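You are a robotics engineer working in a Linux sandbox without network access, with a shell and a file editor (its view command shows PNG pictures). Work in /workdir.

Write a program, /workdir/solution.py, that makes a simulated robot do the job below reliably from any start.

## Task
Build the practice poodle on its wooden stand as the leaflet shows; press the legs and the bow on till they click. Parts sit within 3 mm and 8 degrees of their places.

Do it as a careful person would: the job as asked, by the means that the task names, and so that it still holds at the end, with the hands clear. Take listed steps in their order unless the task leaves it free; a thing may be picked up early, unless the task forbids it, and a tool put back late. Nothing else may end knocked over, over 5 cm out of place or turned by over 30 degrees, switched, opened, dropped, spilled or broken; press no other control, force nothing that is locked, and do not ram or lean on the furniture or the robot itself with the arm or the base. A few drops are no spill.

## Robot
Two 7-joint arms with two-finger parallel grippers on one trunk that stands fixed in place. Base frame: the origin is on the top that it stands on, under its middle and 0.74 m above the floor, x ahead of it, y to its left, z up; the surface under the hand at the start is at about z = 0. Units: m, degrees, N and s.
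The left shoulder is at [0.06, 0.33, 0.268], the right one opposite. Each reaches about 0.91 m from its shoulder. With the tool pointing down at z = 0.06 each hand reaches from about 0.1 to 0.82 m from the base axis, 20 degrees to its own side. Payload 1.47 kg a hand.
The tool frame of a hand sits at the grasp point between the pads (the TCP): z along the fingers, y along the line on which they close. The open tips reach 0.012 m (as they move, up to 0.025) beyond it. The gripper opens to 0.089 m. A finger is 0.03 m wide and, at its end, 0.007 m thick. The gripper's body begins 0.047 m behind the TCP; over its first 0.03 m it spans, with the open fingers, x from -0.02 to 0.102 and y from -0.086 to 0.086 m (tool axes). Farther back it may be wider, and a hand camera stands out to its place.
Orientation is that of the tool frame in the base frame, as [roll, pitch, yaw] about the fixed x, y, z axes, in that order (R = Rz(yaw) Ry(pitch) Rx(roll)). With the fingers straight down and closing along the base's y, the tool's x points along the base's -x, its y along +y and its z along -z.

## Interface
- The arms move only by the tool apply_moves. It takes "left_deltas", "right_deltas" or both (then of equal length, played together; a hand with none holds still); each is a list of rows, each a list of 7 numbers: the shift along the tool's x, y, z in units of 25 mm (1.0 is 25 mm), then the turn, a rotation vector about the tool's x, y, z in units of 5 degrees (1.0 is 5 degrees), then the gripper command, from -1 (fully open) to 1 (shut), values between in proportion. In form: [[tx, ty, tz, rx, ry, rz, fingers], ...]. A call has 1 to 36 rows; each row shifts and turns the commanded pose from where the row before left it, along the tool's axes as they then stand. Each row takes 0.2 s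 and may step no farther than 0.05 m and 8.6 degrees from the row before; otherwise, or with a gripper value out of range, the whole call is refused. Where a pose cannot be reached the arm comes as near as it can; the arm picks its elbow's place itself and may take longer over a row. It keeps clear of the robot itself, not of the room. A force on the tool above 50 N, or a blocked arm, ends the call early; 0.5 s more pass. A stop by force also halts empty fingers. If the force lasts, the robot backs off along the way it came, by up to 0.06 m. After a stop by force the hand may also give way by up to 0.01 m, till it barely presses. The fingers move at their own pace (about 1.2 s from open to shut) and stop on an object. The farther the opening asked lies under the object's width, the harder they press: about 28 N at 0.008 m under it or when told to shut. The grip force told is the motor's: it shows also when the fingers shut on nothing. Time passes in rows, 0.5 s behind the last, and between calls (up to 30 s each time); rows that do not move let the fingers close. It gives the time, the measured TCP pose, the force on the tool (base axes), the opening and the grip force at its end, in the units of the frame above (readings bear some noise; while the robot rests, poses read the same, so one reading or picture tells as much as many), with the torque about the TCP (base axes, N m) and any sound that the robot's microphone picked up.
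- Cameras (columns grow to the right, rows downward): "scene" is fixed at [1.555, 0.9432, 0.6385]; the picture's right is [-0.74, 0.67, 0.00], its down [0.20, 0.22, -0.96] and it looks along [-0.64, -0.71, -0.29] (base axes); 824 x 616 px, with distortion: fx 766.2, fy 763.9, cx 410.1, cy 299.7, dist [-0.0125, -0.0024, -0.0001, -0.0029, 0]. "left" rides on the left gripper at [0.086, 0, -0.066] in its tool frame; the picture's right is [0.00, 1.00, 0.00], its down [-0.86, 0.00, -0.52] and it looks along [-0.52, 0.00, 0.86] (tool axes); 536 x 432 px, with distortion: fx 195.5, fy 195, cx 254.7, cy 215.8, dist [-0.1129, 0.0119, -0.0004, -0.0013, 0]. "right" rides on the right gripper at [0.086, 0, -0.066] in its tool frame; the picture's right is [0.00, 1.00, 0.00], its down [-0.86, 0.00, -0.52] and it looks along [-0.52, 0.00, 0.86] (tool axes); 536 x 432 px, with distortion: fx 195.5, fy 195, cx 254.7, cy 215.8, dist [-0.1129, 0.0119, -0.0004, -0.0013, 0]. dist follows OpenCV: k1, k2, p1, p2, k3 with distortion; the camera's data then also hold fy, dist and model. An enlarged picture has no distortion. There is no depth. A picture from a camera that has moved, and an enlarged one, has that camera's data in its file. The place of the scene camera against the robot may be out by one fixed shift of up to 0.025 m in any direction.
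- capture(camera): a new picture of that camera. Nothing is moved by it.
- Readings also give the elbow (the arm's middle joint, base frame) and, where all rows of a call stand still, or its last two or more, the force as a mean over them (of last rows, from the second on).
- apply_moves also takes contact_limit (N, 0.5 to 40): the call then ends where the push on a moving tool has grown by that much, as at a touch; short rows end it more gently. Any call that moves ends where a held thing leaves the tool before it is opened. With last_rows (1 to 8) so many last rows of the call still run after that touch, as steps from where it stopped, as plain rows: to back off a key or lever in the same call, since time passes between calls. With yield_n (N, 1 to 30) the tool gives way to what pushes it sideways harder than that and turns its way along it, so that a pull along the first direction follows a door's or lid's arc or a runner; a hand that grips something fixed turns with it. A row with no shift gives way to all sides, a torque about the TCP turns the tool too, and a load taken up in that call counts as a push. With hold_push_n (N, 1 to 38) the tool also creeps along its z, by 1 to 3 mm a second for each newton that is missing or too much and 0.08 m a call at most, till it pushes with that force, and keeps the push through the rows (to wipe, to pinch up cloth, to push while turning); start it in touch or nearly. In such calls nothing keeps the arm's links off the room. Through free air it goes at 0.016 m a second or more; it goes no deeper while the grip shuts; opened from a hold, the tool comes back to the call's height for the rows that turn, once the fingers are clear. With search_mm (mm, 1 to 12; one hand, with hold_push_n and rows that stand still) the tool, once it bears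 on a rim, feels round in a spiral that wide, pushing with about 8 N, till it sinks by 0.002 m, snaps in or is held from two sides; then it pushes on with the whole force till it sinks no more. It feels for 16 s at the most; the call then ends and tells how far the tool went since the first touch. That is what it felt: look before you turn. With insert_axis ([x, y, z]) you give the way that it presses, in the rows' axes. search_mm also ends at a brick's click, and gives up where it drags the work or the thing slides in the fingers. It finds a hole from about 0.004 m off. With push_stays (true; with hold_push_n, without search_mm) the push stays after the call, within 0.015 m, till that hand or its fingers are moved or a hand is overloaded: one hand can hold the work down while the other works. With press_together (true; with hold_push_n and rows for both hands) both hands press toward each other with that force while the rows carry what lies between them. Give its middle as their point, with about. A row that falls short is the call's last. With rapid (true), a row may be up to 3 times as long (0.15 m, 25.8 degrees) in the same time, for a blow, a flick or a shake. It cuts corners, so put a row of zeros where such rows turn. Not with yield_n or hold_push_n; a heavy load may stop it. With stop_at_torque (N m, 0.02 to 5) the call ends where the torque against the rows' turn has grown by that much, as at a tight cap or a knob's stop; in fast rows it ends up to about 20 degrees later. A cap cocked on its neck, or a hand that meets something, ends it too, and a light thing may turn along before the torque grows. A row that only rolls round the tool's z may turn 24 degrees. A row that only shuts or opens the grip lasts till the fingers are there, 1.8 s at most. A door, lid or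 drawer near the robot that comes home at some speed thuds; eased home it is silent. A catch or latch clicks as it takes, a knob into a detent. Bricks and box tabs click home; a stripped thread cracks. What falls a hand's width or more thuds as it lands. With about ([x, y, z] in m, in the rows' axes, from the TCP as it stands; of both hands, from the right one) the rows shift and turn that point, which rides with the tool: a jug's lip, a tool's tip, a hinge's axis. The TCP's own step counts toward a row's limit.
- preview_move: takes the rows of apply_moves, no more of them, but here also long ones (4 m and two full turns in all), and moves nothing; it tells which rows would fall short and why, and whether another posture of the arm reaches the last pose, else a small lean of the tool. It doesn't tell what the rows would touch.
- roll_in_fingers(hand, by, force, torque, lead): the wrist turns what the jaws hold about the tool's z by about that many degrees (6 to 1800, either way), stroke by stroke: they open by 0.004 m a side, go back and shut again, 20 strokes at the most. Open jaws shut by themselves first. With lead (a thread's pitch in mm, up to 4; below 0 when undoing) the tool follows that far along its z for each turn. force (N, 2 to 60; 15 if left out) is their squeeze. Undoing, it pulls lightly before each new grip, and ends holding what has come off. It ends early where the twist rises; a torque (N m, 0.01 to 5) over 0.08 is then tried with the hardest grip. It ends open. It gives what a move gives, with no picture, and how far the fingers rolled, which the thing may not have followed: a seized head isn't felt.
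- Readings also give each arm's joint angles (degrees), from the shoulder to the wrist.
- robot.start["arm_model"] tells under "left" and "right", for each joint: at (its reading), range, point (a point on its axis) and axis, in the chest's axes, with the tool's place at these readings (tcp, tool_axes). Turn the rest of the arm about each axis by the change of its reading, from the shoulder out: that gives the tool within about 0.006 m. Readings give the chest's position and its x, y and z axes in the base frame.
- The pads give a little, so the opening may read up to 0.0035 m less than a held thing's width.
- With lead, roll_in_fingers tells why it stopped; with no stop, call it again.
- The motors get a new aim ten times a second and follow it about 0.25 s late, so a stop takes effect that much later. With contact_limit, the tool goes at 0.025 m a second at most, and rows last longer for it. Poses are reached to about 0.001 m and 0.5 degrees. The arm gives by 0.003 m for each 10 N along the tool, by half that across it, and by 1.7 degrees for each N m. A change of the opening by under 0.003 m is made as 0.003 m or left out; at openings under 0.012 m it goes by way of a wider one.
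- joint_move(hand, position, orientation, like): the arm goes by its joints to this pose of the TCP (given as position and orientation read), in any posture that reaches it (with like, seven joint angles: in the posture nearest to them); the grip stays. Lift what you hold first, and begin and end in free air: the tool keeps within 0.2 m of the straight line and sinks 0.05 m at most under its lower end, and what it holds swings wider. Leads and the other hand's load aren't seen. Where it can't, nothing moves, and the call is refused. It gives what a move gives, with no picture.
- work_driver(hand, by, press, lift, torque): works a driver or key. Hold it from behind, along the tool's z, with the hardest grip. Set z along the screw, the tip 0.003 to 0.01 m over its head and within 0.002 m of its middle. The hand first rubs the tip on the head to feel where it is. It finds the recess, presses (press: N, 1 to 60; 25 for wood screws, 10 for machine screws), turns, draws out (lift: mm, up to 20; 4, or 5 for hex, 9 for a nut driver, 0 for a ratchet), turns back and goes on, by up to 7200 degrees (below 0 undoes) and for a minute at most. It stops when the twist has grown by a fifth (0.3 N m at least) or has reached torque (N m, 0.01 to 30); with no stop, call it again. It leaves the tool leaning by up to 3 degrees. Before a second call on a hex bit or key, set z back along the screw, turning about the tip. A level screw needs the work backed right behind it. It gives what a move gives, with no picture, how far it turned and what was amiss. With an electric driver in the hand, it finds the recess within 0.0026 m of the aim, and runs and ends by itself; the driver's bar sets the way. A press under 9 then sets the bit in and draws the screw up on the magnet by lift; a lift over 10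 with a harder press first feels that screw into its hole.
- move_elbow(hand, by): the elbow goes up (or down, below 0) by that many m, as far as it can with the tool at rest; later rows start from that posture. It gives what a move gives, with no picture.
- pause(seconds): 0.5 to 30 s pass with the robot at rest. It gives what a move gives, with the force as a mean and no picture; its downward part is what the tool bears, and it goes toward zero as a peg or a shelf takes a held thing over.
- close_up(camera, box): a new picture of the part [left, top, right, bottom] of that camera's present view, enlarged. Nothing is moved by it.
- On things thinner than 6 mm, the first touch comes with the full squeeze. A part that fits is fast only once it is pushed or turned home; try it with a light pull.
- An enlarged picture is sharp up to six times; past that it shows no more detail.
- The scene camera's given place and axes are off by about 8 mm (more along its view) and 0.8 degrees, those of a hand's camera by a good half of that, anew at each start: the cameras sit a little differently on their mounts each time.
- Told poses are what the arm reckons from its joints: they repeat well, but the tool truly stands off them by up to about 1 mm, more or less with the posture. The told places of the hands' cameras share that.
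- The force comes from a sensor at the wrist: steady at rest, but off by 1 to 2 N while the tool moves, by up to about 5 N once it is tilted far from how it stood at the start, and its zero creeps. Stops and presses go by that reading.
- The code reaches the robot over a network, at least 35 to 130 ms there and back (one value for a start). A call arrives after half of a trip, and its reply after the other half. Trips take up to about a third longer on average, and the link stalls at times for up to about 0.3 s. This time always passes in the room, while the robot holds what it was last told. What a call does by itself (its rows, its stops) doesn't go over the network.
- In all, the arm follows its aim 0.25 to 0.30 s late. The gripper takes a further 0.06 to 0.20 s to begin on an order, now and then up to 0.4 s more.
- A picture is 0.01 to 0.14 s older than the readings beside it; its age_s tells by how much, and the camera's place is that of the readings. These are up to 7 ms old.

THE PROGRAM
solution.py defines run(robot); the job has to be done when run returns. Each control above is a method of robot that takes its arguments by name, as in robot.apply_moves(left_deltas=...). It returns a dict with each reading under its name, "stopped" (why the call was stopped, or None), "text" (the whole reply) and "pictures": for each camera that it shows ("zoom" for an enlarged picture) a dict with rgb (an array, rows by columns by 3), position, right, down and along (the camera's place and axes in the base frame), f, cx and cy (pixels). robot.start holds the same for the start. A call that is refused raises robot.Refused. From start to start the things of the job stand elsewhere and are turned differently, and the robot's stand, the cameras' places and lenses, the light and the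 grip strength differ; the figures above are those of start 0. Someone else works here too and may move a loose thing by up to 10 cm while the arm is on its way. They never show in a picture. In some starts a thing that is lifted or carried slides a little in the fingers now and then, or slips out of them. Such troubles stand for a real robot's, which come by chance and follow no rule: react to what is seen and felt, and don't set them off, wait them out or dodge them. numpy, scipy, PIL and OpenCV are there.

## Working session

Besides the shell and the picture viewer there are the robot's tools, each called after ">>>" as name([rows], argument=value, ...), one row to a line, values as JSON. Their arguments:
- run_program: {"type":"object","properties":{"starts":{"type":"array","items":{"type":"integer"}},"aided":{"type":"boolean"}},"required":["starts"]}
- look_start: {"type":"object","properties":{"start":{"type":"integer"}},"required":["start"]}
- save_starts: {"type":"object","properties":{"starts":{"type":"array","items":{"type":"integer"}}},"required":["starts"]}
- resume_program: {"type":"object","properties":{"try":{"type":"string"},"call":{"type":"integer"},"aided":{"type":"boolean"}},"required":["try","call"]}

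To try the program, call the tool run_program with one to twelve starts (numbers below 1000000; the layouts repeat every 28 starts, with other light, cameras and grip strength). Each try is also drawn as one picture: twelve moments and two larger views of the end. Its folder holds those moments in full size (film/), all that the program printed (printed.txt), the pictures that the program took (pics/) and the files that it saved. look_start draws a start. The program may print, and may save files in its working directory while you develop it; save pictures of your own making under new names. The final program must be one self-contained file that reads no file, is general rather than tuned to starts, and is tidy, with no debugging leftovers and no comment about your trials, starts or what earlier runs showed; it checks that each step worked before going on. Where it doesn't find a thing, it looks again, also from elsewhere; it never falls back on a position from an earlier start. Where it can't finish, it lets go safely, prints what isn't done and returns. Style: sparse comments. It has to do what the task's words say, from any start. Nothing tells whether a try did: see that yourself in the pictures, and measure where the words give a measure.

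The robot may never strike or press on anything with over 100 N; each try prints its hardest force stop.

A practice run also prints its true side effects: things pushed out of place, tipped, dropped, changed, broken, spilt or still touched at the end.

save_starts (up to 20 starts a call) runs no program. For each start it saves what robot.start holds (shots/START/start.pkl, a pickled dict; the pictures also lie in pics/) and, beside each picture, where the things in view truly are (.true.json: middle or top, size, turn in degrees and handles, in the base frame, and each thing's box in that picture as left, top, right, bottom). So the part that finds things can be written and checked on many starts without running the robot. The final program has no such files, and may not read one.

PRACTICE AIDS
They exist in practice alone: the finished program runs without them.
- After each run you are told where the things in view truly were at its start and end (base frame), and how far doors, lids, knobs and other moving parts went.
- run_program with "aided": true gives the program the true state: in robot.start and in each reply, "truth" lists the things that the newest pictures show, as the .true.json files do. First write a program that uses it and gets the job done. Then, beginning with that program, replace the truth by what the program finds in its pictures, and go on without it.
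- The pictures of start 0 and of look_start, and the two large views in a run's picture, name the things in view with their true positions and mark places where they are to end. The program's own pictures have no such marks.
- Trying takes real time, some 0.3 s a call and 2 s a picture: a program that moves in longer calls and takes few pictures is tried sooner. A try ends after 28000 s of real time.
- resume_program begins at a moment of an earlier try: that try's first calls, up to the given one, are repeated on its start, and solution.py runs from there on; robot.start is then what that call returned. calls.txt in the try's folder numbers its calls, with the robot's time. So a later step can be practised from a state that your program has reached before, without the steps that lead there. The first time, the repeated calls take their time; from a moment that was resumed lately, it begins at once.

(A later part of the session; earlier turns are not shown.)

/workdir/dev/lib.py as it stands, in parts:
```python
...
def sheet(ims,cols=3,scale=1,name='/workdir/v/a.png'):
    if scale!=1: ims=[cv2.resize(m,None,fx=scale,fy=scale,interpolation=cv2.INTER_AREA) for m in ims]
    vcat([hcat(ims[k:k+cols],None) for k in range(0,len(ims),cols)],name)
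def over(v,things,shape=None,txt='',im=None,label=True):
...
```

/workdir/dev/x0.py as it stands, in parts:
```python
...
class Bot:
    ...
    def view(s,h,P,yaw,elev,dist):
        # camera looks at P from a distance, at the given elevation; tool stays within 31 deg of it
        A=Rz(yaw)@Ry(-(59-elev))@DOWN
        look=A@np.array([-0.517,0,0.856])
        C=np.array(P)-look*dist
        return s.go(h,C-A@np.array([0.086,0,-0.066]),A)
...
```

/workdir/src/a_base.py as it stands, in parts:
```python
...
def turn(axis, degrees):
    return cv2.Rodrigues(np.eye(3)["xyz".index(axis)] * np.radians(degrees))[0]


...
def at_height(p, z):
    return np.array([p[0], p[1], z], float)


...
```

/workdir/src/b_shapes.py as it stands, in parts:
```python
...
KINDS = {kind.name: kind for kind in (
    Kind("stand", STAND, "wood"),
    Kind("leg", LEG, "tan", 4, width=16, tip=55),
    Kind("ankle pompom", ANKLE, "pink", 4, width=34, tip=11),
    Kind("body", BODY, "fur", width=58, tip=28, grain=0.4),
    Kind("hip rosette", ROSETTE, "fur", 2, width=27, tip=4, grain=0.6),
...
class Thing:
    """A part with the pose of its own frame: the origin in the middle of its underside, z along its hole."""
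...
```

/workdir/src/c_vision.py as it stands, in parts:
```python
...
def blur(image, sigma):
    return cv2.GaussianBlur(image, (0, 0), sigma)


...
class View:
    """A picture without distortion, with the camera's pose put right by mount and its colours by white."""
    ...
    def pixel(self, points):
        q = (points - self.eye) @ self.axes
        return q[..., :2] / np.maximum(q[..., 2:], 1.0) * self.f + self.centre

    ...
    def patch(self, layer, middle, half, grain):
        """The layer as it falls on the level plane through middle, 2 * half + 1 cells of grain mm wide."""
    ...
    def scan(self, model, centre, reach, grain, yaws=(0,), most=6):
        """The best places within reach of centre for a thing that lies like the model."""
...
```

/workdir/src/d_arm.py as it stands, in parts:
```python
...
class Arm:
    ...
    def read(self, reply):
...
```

>>> run_program(starts=[14,21,0,30,37], aided=true)

```text
start 14: the program ran to its end; ended at 22 s after 20 calls; force stops 0; side effects: none; picture: runs/010_start14/film.png
truly, at the start (base frame, m): poodle stand middle [0.451, 0.076, 0.019], turned 93.0 degrees; ankle pompom middle [0.543, -0.292, 0.018], turned 92.0 degrees; ankle pompom middle [0.542, -0.237, 0.018], turned 92.0 degrees; ankle pompom middle [0.54, -0.182, 0.018], turned 92.0 degrees; ankle pompom middle [0.538, -0.128, 0.018], turned 92.0 degrees; poodle body middle [0.402, -0.232, 0.064], turned 92.0 degrees; hip rosette middle [0.48, -0.294, 0.014], turned 92.0 degrees; hip rosette middle [0.479, -0.234, 0.014], turned 92.0 degrees; poodle tail middle [0.474, -0.129, 0.032], turned 92.0 degrees; tail pompom middle [0.477, -0.179, 0.02], turned 92.0 degrees; neck ruff middle [0.552, 0.294, 0.016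], turned 94.0 degrees; poodle collar middle [0.529, 0.448, 0.01], turned 40.0 degrees; poodle head middle [0.362, 0.298, 0.041], turned 94.0 degrees; poodle ear middle [0.443, 0.277, 0.025], turned 94.0 degrees; poodle ear middle [0.479, 0.37, 0.025], turned -127.0 degrees; topknot middle [0.363, 0.417, 0.015], turned -13.0 degrees
truly, at the end (base frame, m): poodle stand middle [0.451, 0.076, 0.019], turned 93.0 degrees; ankle pompom middle [0.543, -0.292, 0.018], turned 92.0 degrees; ankle pompom middle [0.542, -0.237, 0.018], turned 92.0 degrees; ankle pompom middle [0.54, -0.182, 0.018], turned 92.0 degrees; ankle pompom middle [0.538, -0.128, 0.018], turned 92.0 degrees; poodle body middle [0.402, -0.232, 0.064], turned 92.0 degrees; hip rosette middle [0.48, -0.294, 0.014], turned 92.0 degrees; hip rosette middle [0.479, -0.234, 0.014], turned 92.0 degrees; poodle tail middle [0.474, -0.129, 0.032], turned 92.0 degrees; tail pompom middle [0.477, -0.179, 0.02], turned 92.0 degrees; neck ruff middle [0.552, 0.294, 0.016], turned 94.0 degrees; poodle collar middle [0.529, 0.448, 0.01], turned 40.0 degrees; poodle head middle [0.362, 0.298, 0.041], turned 94.0 degrees; poodle ear middle [0.443, 0.277, 0.025], turned 94.0 degrees; poodle ear middle [0.479, 0.37, 0.025], turned -127.0 degrees; topknot middle [0.363, 0.417, 0.015], turned -13.0 degrees
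real 28 cpu 1 calls [20, 22.2] pics 12

start 21: the program ran to its end; ended at 21 s after 20 calls; force stops 0; side effects: none; picture: runs/010_start21/film.png
truly, at the start (base frame, m): poodle stand middle [0.481, -0.055, 0.019], turned 144.0 degrees; ankle pompom middle [0.738, -0.291, 0.018], turned 132.0 degrees; ankle pompom middle [0.701, -0.25, 0.018], turned 132.0 degrees; ankle pompom middle [0.665, -0.209, 0.018], turned 132.0 degrees; ankle pompom middle [0.628, -0.168, 0.018], turned 132.0 degrees; poodle body middle [0.59, -0.336, 0.064], turned 132.0 degrees; hip rosette middle [0.691, -0.333, 0.014], turned 132.0 degrees; hip rosette middle [0.651, -0.288, 0.014], turned 132.0 degrees; poodle tail middle [0.58, -0.211, 0.032], turned 132.0 degrees; tail pompom middle [0.614, -0.247, 0.02], turned 132.0 degrees; neck ruff middle [0.386, 0.172, 0.016], turned 132.0 degrees; poodle collar middle [0.31, 0.248, 0.01], turned -113.0 degrees; poodle head middle [0.233, 0.058, 0.041], turned 132.0 degrees; poodle ear middle [0.31, 0.092, 0.025], turned 132.0 degrees; poodle ear middle [0.24, 0.311, 0.021], turned 123.0 degrees; topknot middle [0.183, 0.191, 0.015], turned 132.0 degrees
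truly, at the end (base frame, m): poodle stand middle [0.481, -0.055, 0.019], turned 144.0 degrees; ankle pompom middle [0.738, -0.291, 0.018], turned 132.0 degrees; ankle pompom middle [0.701, -0.25, 0.018], turned 132.0 degrees; ankle pompom middle [0.665, -0.209, 0.018], turned 132.0 degrees; ankle pompom middle [0.628, -0.168, 0.018], turned 132.0 degrees; poodle body middle [0.59, -0.336, 0.064], turned 132.0 degrees; hip rosette middle [0.691, -0.333, 0.014], turned 132.0 degrees; hip rosette middle [0.651, -0.288, 0.014], turned 132.0 degrees; poodle tail middle [0.58, -0.211, 0.032], turned 132.0 degrees; tail pompom middle [0.614, -0.247, 0.02], turned 132.0 degrees; neck ruff middle [0.386, 0.172, 0.016], turned 132.0 degrees; poodle collar middle [0.31, 0.248, 0.01], turned -113.0 degrees; poodle head middle [0.233, 0.058, 0.041], turned 132.0 degrees; poodle ear middle [0.31, 0.092, 0.025], turned 132.0 degrees; poodle ear middle [0.24, 0.311, 0.021], turned 123.0 degrees; topknot middle [0.183, 0.191, 0.015], turned 132.0 degrees
real 26 cpu 1 calls [20, 21.3] pics 12

start 0: the program ran to its end; ended at 21 s after 20 calls; force stops 0; side effects: none; picture: runs/010_start0/film.png
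truly, at the start (base frame, m): poodle stand middle [0.544, 0.042, 0.019], turned -90.0 degrees; ankle pompom middle [0.532, -0.324, 0.018], turned 85.0 degrees; ankle pompom middle [0.536, -0.269, 0.018], turned 85.0 degrees; ankle pompom middle [0.541, -0.214, 0.018], turned 85.0 degrees; ankle pompom middle [0.545, -0.16, 0.018], turned 85.0 degrees; poodle body middle [0.397, -0.248, 0.064], turned 85.0 degrees; hip rosette middle [0.469, -0.319, 0.014], turned 85.0 degrees; hip rosette middle [0.474, -0.259, 0.014], turned 85.0 degrees; poodle tail middle [0.48, -0.154, 0.032], turned 85.0 degrees; tail pompom middle [0.478, -0.204, 0.02], turned 85.0 degrees; neck ruff middle [0.64, 0.234, 0.016], turned 82.0 degrees; poodle collar middle [0.485, 0.486, 0.006], turned 20.0 degrees; poodle head middle [0.454, 0.275, 0.041], turned 82.0 degrees; poodle ear middle [0.53, 0.239, 0.025], turned 82.0 degrees; poodle ear middle [0.598, 0.303, 0.025], turned 85.0 degrees; topknot middle [0.478, 0.401, 0.015], turned -85.0 degrees
truly, at the end (base frame, m): poodle stand middle [0.544, 0.042, 0.019], turned -90.0 degrees; ankle pompom middle [0.532, -0.324, 0.018], turned 85.0 degrees; ankle pompom middle [0.536, -0.269, 0.018], turned 85.0 degrees; ankle pompom middle [0.541, -0.214, 0.018], turned 85.0 degrees; ankle pompom middle [0.545, -0.16, 0.018], turned 85.0 degrees; poodle body middle [0.397, -0.248, 0.064], turned 85.0 degrees; hip rosette middle [0.469, -0.319, 0.014], turned 85.0 degrees; hip rosette middle [0.474, -0.259, 0.014], turned 85.0 degrees; poodle tail middle [0.48, -0.154, 0.032], turned 85.0 degrees; tail pompom middle [0.478, -0.204, 0.02], turned 85.0 degrees; neck ruff middle [0.64, 0.234, 0.016], turned 82.0 degrees; poodle collar middle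 [0.485, 0.486, 0.006], turned 20.0 degrees; poodle head middle [0.454, 0.275, 0.041], turned 82.0 degrees; poodle ear middle [0.53, 0.239, 0.025], turned 82.0 degrees; poodle ear middle [0.598, 0.303, 0.025], turned 85.0 degrees; topknot middle [0.478, 0.401, 0.015], turned -85.0 degrees
real 19 cpu 1 calls [20, 21.0] pics 12

start 30: the program ran to its end; ended at 19 s after 20 calls; force stops 0; side effects: none; picture: runs/010_start30/film.png
truly, at the start (base frame, m): poodle stand middle [0.525, 0.005, 0.019], turned 87.0 degrees; ankle pompom middle [0.542, -0.378, 0.018], turned 87.0 degrees; ankle pompom middle [0.545, -0.323, 0.018], turned 87.0 degrees; ankle pompom middle [0.549, -0.268, 0.018], turned 87.0 degrees; ankle pompom middle [0.552, -0.213, 0.018], turned 87.0 degrees; poodle body middle [0.406, -0.305, 0.064], turned 87.0 degrees; hip rosette middle [0.479, -0.374, 0.014], turned 87.0 degrees; hip rosette middle [0.483, -0.315, 0.014], turned 87.0 degrees; poodle tail middle [0.487, -0.21, 0.032], turned 87.0 degrees; tail pompom middle [0.486, -0.26, 0.02], turned 87.0 degrees; neck ruff middle [0.654, 0.196, 0.016], turned 81.0 degrees; poodle collar middle [0.658, 0.349, 0.01], turned 71.0 degrees; poodle head middle [0.469, 0.241, 0.041], turned 81.0 degrees; poodle ear middle [0.544, 0.203, 0.025], turned 81.0 degrees; poodle ear middle [0.594, 0.379, 0.025], turned 107.0 degrees; topknot middle [0.518, 0.348, 0.015], turned 162.0 degrees
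truly, at the end (base frame, m): poodle stand middle [0.525, 0.005, 0.019], turned 87.0 degrees; ankle pompom middle [0.542, -0.378, 0.018], turned 87.0 degrees; ankle pompom middle [0.545, -0.323, 0.018], turned 87.0 degrees; ankle pompom middle [0.549, -0.268, 0.018], turned 87.0 degrees; ankle pompom middle [0.552, -0.213, 0.018], turned 87.0 degrees; poodle body middle [0.406, -0.305, 0.064], turned 87.0 degrees; hip rosette middle [0.479, -0.374, 0.014], turned 87.0 degrees; hip rosette middle [0.483, -0.315, 0.014], turned 87.0 degrees; poodle tail middle [0.487, -0.21, 0.032], turned 87.0 degrees; tail pompom middle [0.486, -0.26, 0.02], turned 87.0 degrees; neck ruff middle [0.654, 0.196, 0.016], turned 81.0 degrees; poodle collar middle [0.658, 0.349, 0.01], turned 71.0 degrees; poodle head middle [0.469, 0.241, 0.041], turned 81.0 degrees; poodle ear middle [0.544, 0.203, 0.025], turned 81.0 degrees; poodle ear middle [0.594, 0.379, 0.025], turned 107.0 degrees; topknot middle [0.518, 0.348, 0.015], turned 162.0 degrees
real 25 cpu 1 calls [20, 18.8] pics 12

start 37: the program ran to its end; ended at 21 s after 20 calls; force stops 0; side effects: none; picture: runs/010_start37/film.png
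truly, at the start (base frame, m): poodle stand middle [0.482, 0.011, 0.019], turned 88.0 degrees; ankle pompom middle [0.549, -0.385, 0.018], turned 89.0 degrees; ankle pompom middle [0.55, -0.33, 0.018], turned 89.0 degrees; ankle pompom middle [0.55, -0.275, 0.018], turned 89.0 degrees; ankle pompom middle [0.551, -0.22, 0.018], turned 89.0 degrees; poodle body middle [0.41, -0.318, 0.064], turned 89.0 degrees; hip rosette middle [0.486, -0.384, 0.014], turned 89.0 degrees; hip rosette middle [0.487, -0.324, 0.014], turned 89.0 degrees; poodle tail middle [0.486, -0.219, 0.032], turned 89.0 degrees; tail pompom middle [0.487, -0.269, 0.02], turned 89.0 degrees; neck ruff middle [0.615, 0.197, 0.016], turned 87.0 degrees; poodle collar middle [0.54, 0.307, 0.01], turned -82.0 degrees; poodle head middle [0.426, 0.223, 0.041], turned 87.0 degrees; poodle ear middle [0.505, 0.193, 0.025], turned 87.0 degrees; poodle ear middle [0.562, 0.259, 0.025], turned 83.0 degrees; topknot middle [0.459, 0.307, 0.015], turned -81.0 degrees
truly, at the end (base frame, m): poodle stand middle [0.482, 0.011, 0.019], turned 88.0 degrees; ankle pompom middle [0.549, -0.385, 0.018], turned 89.0 degrees; ankle pompom middle [0.55, -0.33, 0.018], turned 89.0 degrees; ankle pompom middle [0.55, -0.275, 0.018], turned 89.0 degrees; ankle pompom middle [0.551, -0.22, 0.018], turned 89.0 degrees; poodle body middle [0.41, -0.318, 0.064], turned 89.0 degrees; hip rosette middle [0.486, -0.384, 0.014], turned 89.0 degrees; hip rosette middle [0.487, -0.324, 0.014], turned 89.0 degrees; poodle tail middle [0.486, -0.219, 0.032], turned 89.0 degrees; tail pompom middle [0.487, -0.269, 0.02], turned 89.0 degrees; neck ruff middle [0.615, 0.197, 0.016], turned 87.0 degrees; poodle collar middle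 [0.54, 0.307, 0.01], turned -82.0 degrees; poodle head middle [0.426, 0.223, 0.041], turned 87.0 degrees; poodle ear middle [0.505, 0.193, 0.025], turned 87.0 degrees; poodle ear middle [0.562, 0.259, 0.025], turned 83.0 degrees; topknot middle [0.459, 0.307, 0.015], turned -81.0 degrees
real 26 cpu 1 calls [20, 20.7] pics 12
```

```bash
cd /workdir; cat > /tmp/a.py <<'E'
exec(open('/workdir/dev/lib.py').read())
ims=[]
for d in ['runs/009_start6']+sorted(glob.glob('runs/010_*'))[:3]:
    L=pickle.load(open(d+'/log.pkl','rb'))
    print([(round(z['f']),z['rgb'].shape) for z in L[:3]])
    ims+=[L[i]['rgb'] for i in(0,1,7)]
sheet(ims)
E
python /tmp/a.py
```

```text
[(144, (434, 536, 3)), (528, (434, 536, 3)), (889, (434, 536, 3))]
[(144, (434, 536, 3)), (439, (434, 536, 3)), (748, (434, 536, 3))]
[(144, (434, 536, 3)), (443, (434, 536, 3)), (753, (434, 536, 3))]
[(144, (434, 536, 3)), (452, (434, 536, 3)), (770, (434, 536, 3))]
```

View /workdir/v/a.png

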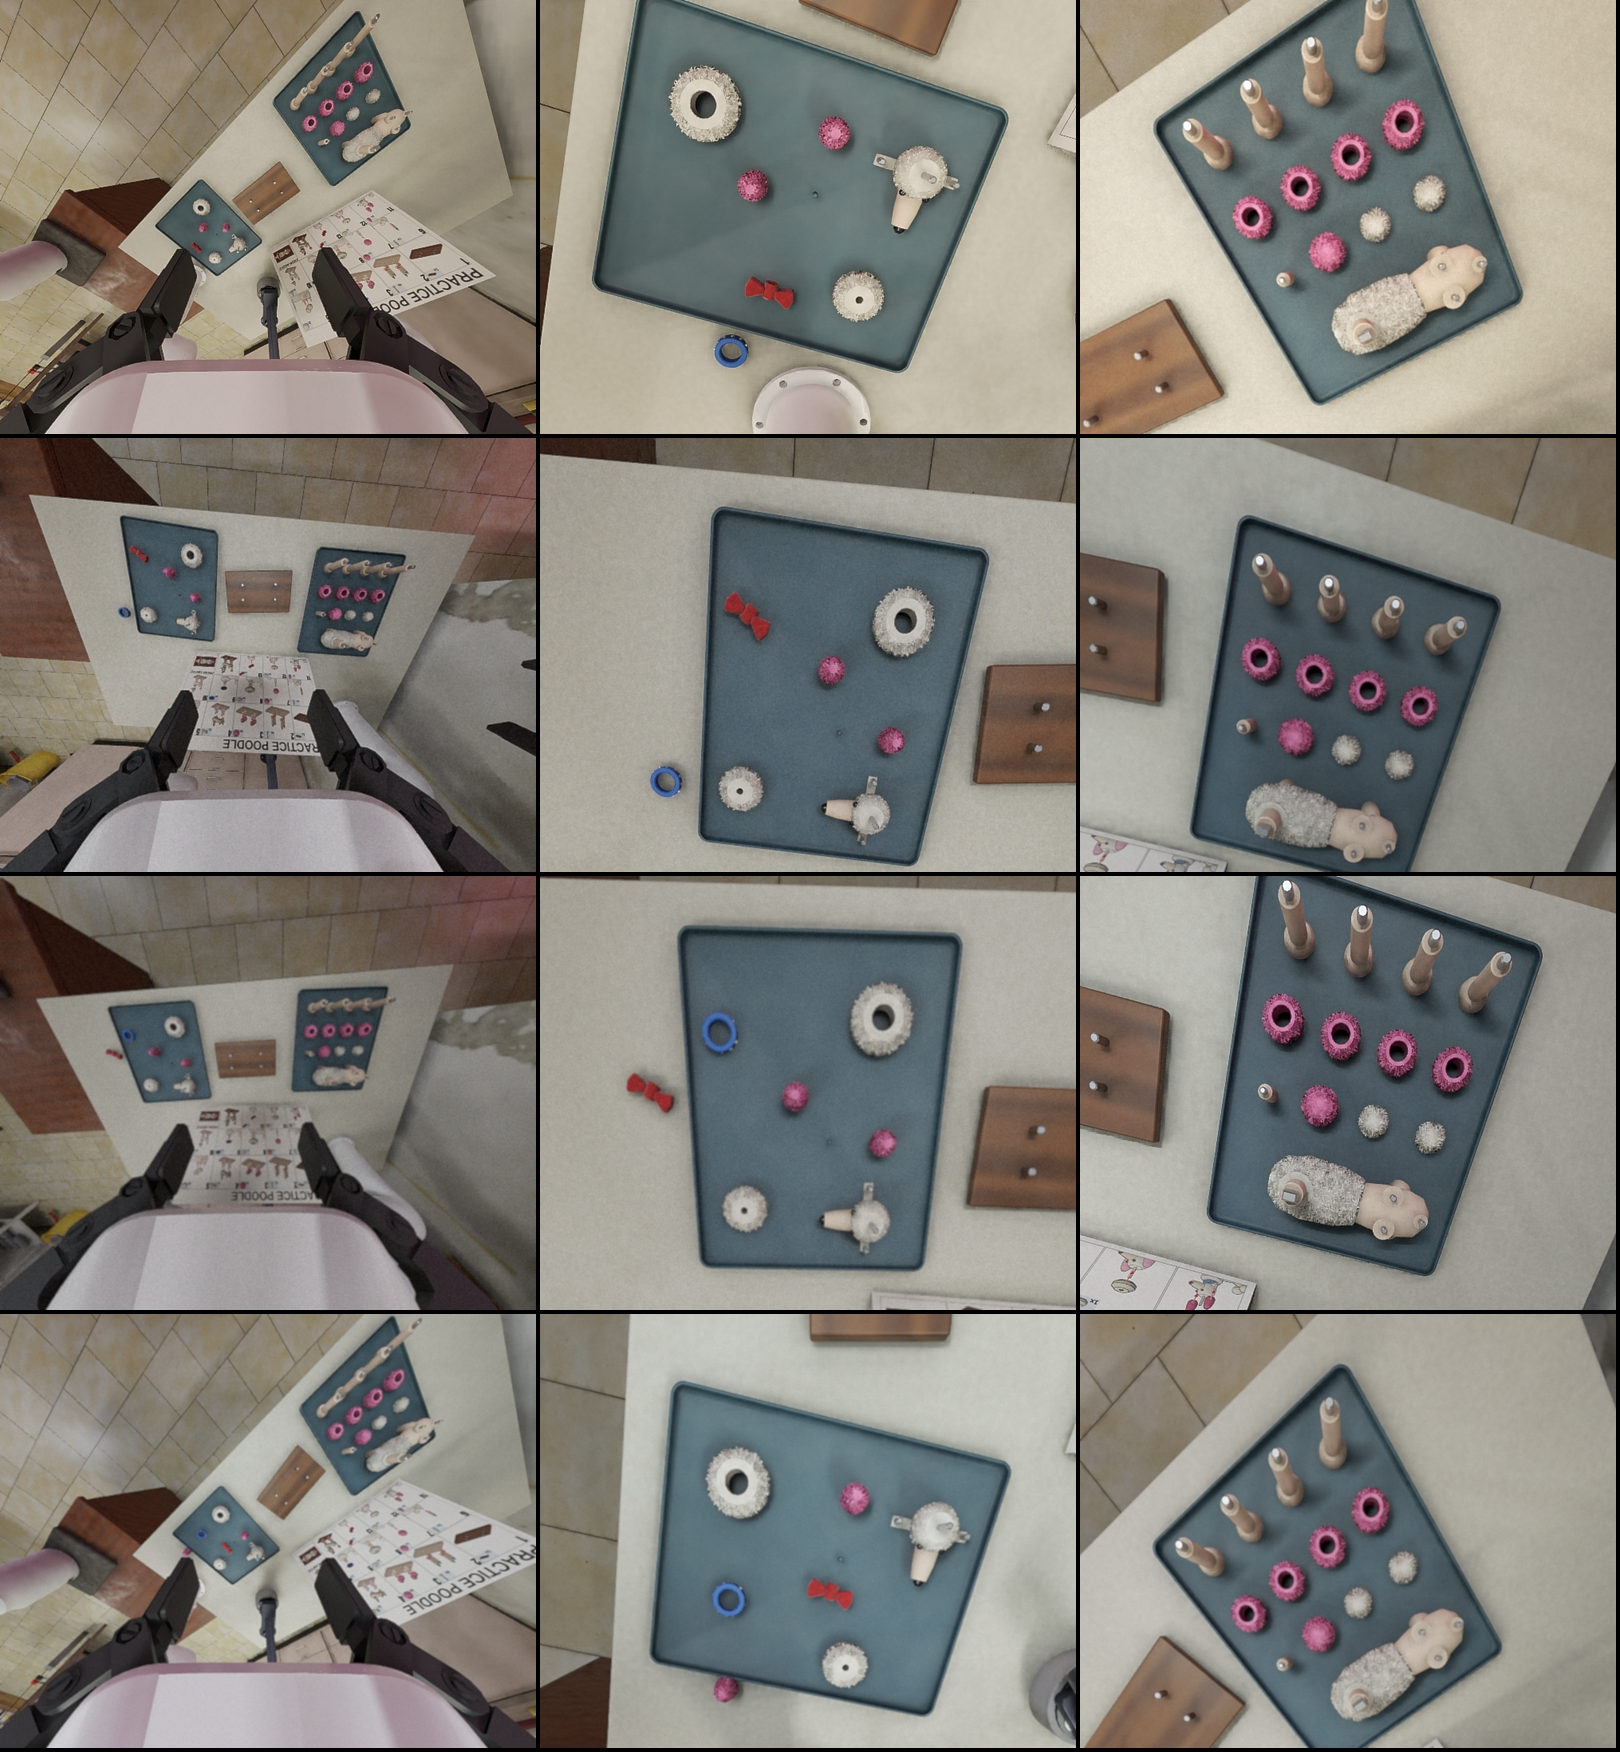

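```bash
cd /workdir && cat >> src/c_vision.py <<'E'
def table_white(view, centre):
    """The colour in which this camera shows the bare table."""
    grid = np.linspace(-200, 200, 60)
    uv = np.rint(view.pixel(centre + np.array(list(product(grid, grid, [0]))))).astype(int)
    uv = uv[((uv >= 0) & (uv < view.rgb.shape[1::-1])).all(1)]
    samples = blur(view.rgb, 1.0)[uv[:, 1], uv[:, 0]].astype(float)
    light = samples.sum(1)
    return np.median(samples[light >= np.percentile(light, 65)], axis=0)


@dataclass
class Tray:
    centre: np.ndarray
    axes: np.ndarray
    half: np.ndarray

    def inset(self, p):
        """How far p lies inside the tray's edge."""
        return (self.half - np.abs((p - self.centre) @ self.axes)[..., :2]).min(-1)

    @property
    def corners(self):
        return self.centre + np.array([(*(self.half * s), 0) for s in product((-1, 1), (-1, 1))]) @ self.axes.T


def find_trays(view, centre, reach, grain):
    half = int(reach / grain)
    mask = np.uint8(view.patch("tray", at_height(centre, 8), half, grain) > 0.5)
    mask = cv2.morphologyEx(mask, cv2.MORPH_CLOSE, np.ones((3, 3)))
    solid = np.zeros_like(mask)
    cv2.drawContours(solid, cv2.findContours(mask, cv2.RETR_EXTERNAL, cv2.CHAIN_APPROX_SIMPLE)[0], -1, 1, -1)
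    disc = cv2.getStructuringElement(cv2.MORPH_ELLIPSE, (int(25 / grain) * 2 + 1,) * 2)
    trays = []
    for outline in cv2.findContours(cv2.morphologyEx(solid, cv2.MORPH_OPEN, disc), cv2.RETR_EXTERNAL,
                                    cv2.CHAIN_APPROX_NONE)[0]:
        middle, size, yaw = cv2.minAreaRect(outline)
        if 200 < min(size) * grain and max(size) * grain < 380:
            yaw = (yaw + 90 * (size[0] < size[1]) + 90) % 180 - 90
            edge = at_height(centre, 0) + np.c_[outline[:, 0] - half, np.zeros(len(outline))] * grain

            def tray(x):
                return Tray(at_height(x, 0), turn("z", x[2]), x[3:])

            guess = np.r_[centre[:2] + (np.array(middle) - half) * grain, yaw, np.sort(size)[::-1] * grain / 2]
            trays.append(tray(least_squares(lambda x: tray(x).inset(edge), guess, loss="cauchy", f_scale=3).x))
    return trays


E
cat > /tmp/a.py <<'E'
exec(open('/workdir/dev/lib.py').read())
ims=[]
names=list(KINDS); SIDE={'right':names[1:7],'left':names[7:]}
for d in ['runs/009_start6']+sorted(glob.glob('runs/010_*')):
    L=pickle.load(open(d+'/log.pkl','rb'))
    for i in (0,6):
        v=View(L[i],np.zeros(6),np.full(3,200.)); W=table_white(v,np.array([450,0,0.])); v=View(L[i],np.zeros(6),W)
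        t0=time.time(); S=v.scan(Thing(KINDS['stand'],np.zeros(3)),np.array([480,0,0.]),250,4,range(0,180,10),3)
        tr=find_trays(v,np.array([480,0,0.]),650,3)
        print(d[5:],W,[(s.p[:2].round(),round(s.yaw),round(s.score,2)) for s in S[:2]],[t.half.round() for t in tr],round(time.time()-t0,1))
        v=View(L[i+1],np.zeros(6),W); t0=time.time(); al=[]; o=''
        for k in SIDE[L[i]['h']]:
            K=KINDS[k]; m=Thing(K,np.array([0,0,4.]))
            if k=='bow': m=Thing(K,np.array([0,0,10.7]),turn('y',90))
            f=v.scan(m,L[i+1]['target'],230,{'body':3,'head':2,'bow':1.5}.get(k,1.25),range(0,360,15) if k in('body','head','bow') else (0,),K.count+2)
            al+=f[:K.count]; o+=' %s %s'%(k[:7],' '.join('%.0f'%(t.score*100)+('|' if j==K.count-1 else '') for j,t in enumerate(f[:K.count+1])))
        print('    ',o,round(time.time()-t0,1),[t.half.round(1) for t in find_trays(v,L[i+1]['target'],300,1.5)])
        ims.append(over(v,al))
sheet(ims,4,0.9)
E
python /tmp/a.py
```

```text
009_start6 [186. 179. 163.] [(array([412.,  18.]), 129, 0.78), (array([741.,  91.]), 132, 0.35)] [array([160., 130.]), array([132., 129.])] 0.2
      neck ru 69| 32 collar 77| 41 head 66| 56 ear 96 95| 42 topknot 70| 47 bow 77| 28 2.1 [array([162.3, 131.9])]
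009_start6 [229. 220. 204.] [(array([416.,  21.]), 129, 0.78), (array([ 644., -100.]), 42, 0.32)] [array([157., 128.]), array([157., 128.])] 0.2
      leg 74 73 72 71| 48 ankle p 80 80 80 80| 71 body 63| 26 hip ros 81 80| 54 tail 75| 42 tail po 95| 90 1.9 [array([159.7, 129.7])]
010_start0 [170. 166. 159.] [(array([540.,  45.]), 91, 0.84), (array([ 579., -248.]), 84, 0.3)] [array([160., 131.]), array([129., 131.])] 0.2
      neck ru 69| 30 collar 78| 39 head 62| 57 ear 96 95| 46 topknot 69| 40 bow 84| 28 2.1 [array([160.9, 130.7])]
010_start0 [176. 176. 169.] [(array([537.,  46.]), 90, 0.82), (array([ 547., -173.]), 174, 0.31)] [array([160., 131.]), array([159., 129.])] 0.2
      leg 76 74 73 70| 41 ankle p 82 81 81 80| 71 body 63| 28 hip ros 87 85| 55 tail 71| 46 tail po 95| 91 2.0 [array([160.5, 130.4])]
010_start14 [161. 159. 151.] [(array([449.,  86.]), 94, 0.82), (array([716., 239.]), 95, 0.32)] [array([157., 129.]), array([125., 126.])] 0.2
      neck ru 70| 29 collar 81| 40 head 60| 57 ear 95 94| 44 topknot 71| 39 bow 76| 26 2.1 [array([158.4, 128.5])]
010_start14 [189. 189. 181.] [(array([453.,  75.]), 93, 0.81), (array([ 554., -145.]), 1, 0.31)] [array([163., 134.]), array([162., 132.])] 0.2
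      leg 76 76 73 73| 49 ankle p 80 80 80 80| 71 body 63| 30 hip ros 87 79| 52 tail 71| 47 tail po 94| 88 2.0 [array([162.5, 132.1])]
010_start21 [188. 189. 182.] [(array([488., -58.]), 143, 0.85), (array([ 659., -176.]), 42, 0.32)] [array([158., 129.]), array([133., 128.])] 0.2
      neck ru 73| 33 collar 85| 40 head 64| 57 ear 96 86| 44 topknot 72| 43 bow 83| 28 2.2 [array([161.9, 131.5])]
010_start21 [195. 193. 185.] [(array([482., -53.]), 144, 0.84), (array([ 650., -169.]), 42, 0.31)] [array([158., 128.]), array([127., 130.])] 0.2
      leg 75 74 74 73| 50 ankle p 79 79 79 78| 73 body 63| 26 hip ros 86 83| 55 tail 72| 45 tail po 96| 89 2.0 [array([160.1, 130.1])]
010_start30 [191. 172. 156.] [(array([533.,   8.]), 87, 0.86), (array([ 575., -231.]), -3, 0.29)] [array([161., 130.]), array([128., 131.])] 0.2
      neck ru 71| 33 collar 84| 38 head 60| 55 ear 96 87| 43 topknot 68| 41 bow 82| 26 1.8 [array([162.2, 131.7])]
010_start30 [171. 172. 163.] [(array([521.,   9.]), 86, 0.83), (array([ 558., -226.]), -4, 0.29)] [array([161., 132.]), array([128., 130.])] 0.1
      leg 74 74 73 71| 49 ankle p 82 81 81 81| 70 body 64| 28 hip ros 88 87| 55 tail 74| 44 tail po 95| 89 1.7 [array([161.3, 130.8])]
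010_start37 [170. 166. 148.] [(array([481.,  12.]), 89, 0.84), (array([ 563., -234.]), 0, 0.27)] [array([159., 129.]), array([130., 127.])] 0.1
      neck ru 68| 30 collar 87| 38 head 60| 56 ear 95 94| 45 topknot 66| 39 bow 79| 25 1.8 [array([159.2, 129.4])]
010_start37 [153. 156. 143.] [(array([480.,  19.]), 88, 0.8), (array([ 561., -227.]), -1, 0.28)] [array([160., 132.]), array([157., 129.])] 0.1
      leg 74 73 72 71| 50 ankle p 81 81 80 80| 68 body 64| 25 hip ros 83 81| 51 tail 68| 49 tail po 94| 91 1.8 [array([159.3, 129.2])]
```

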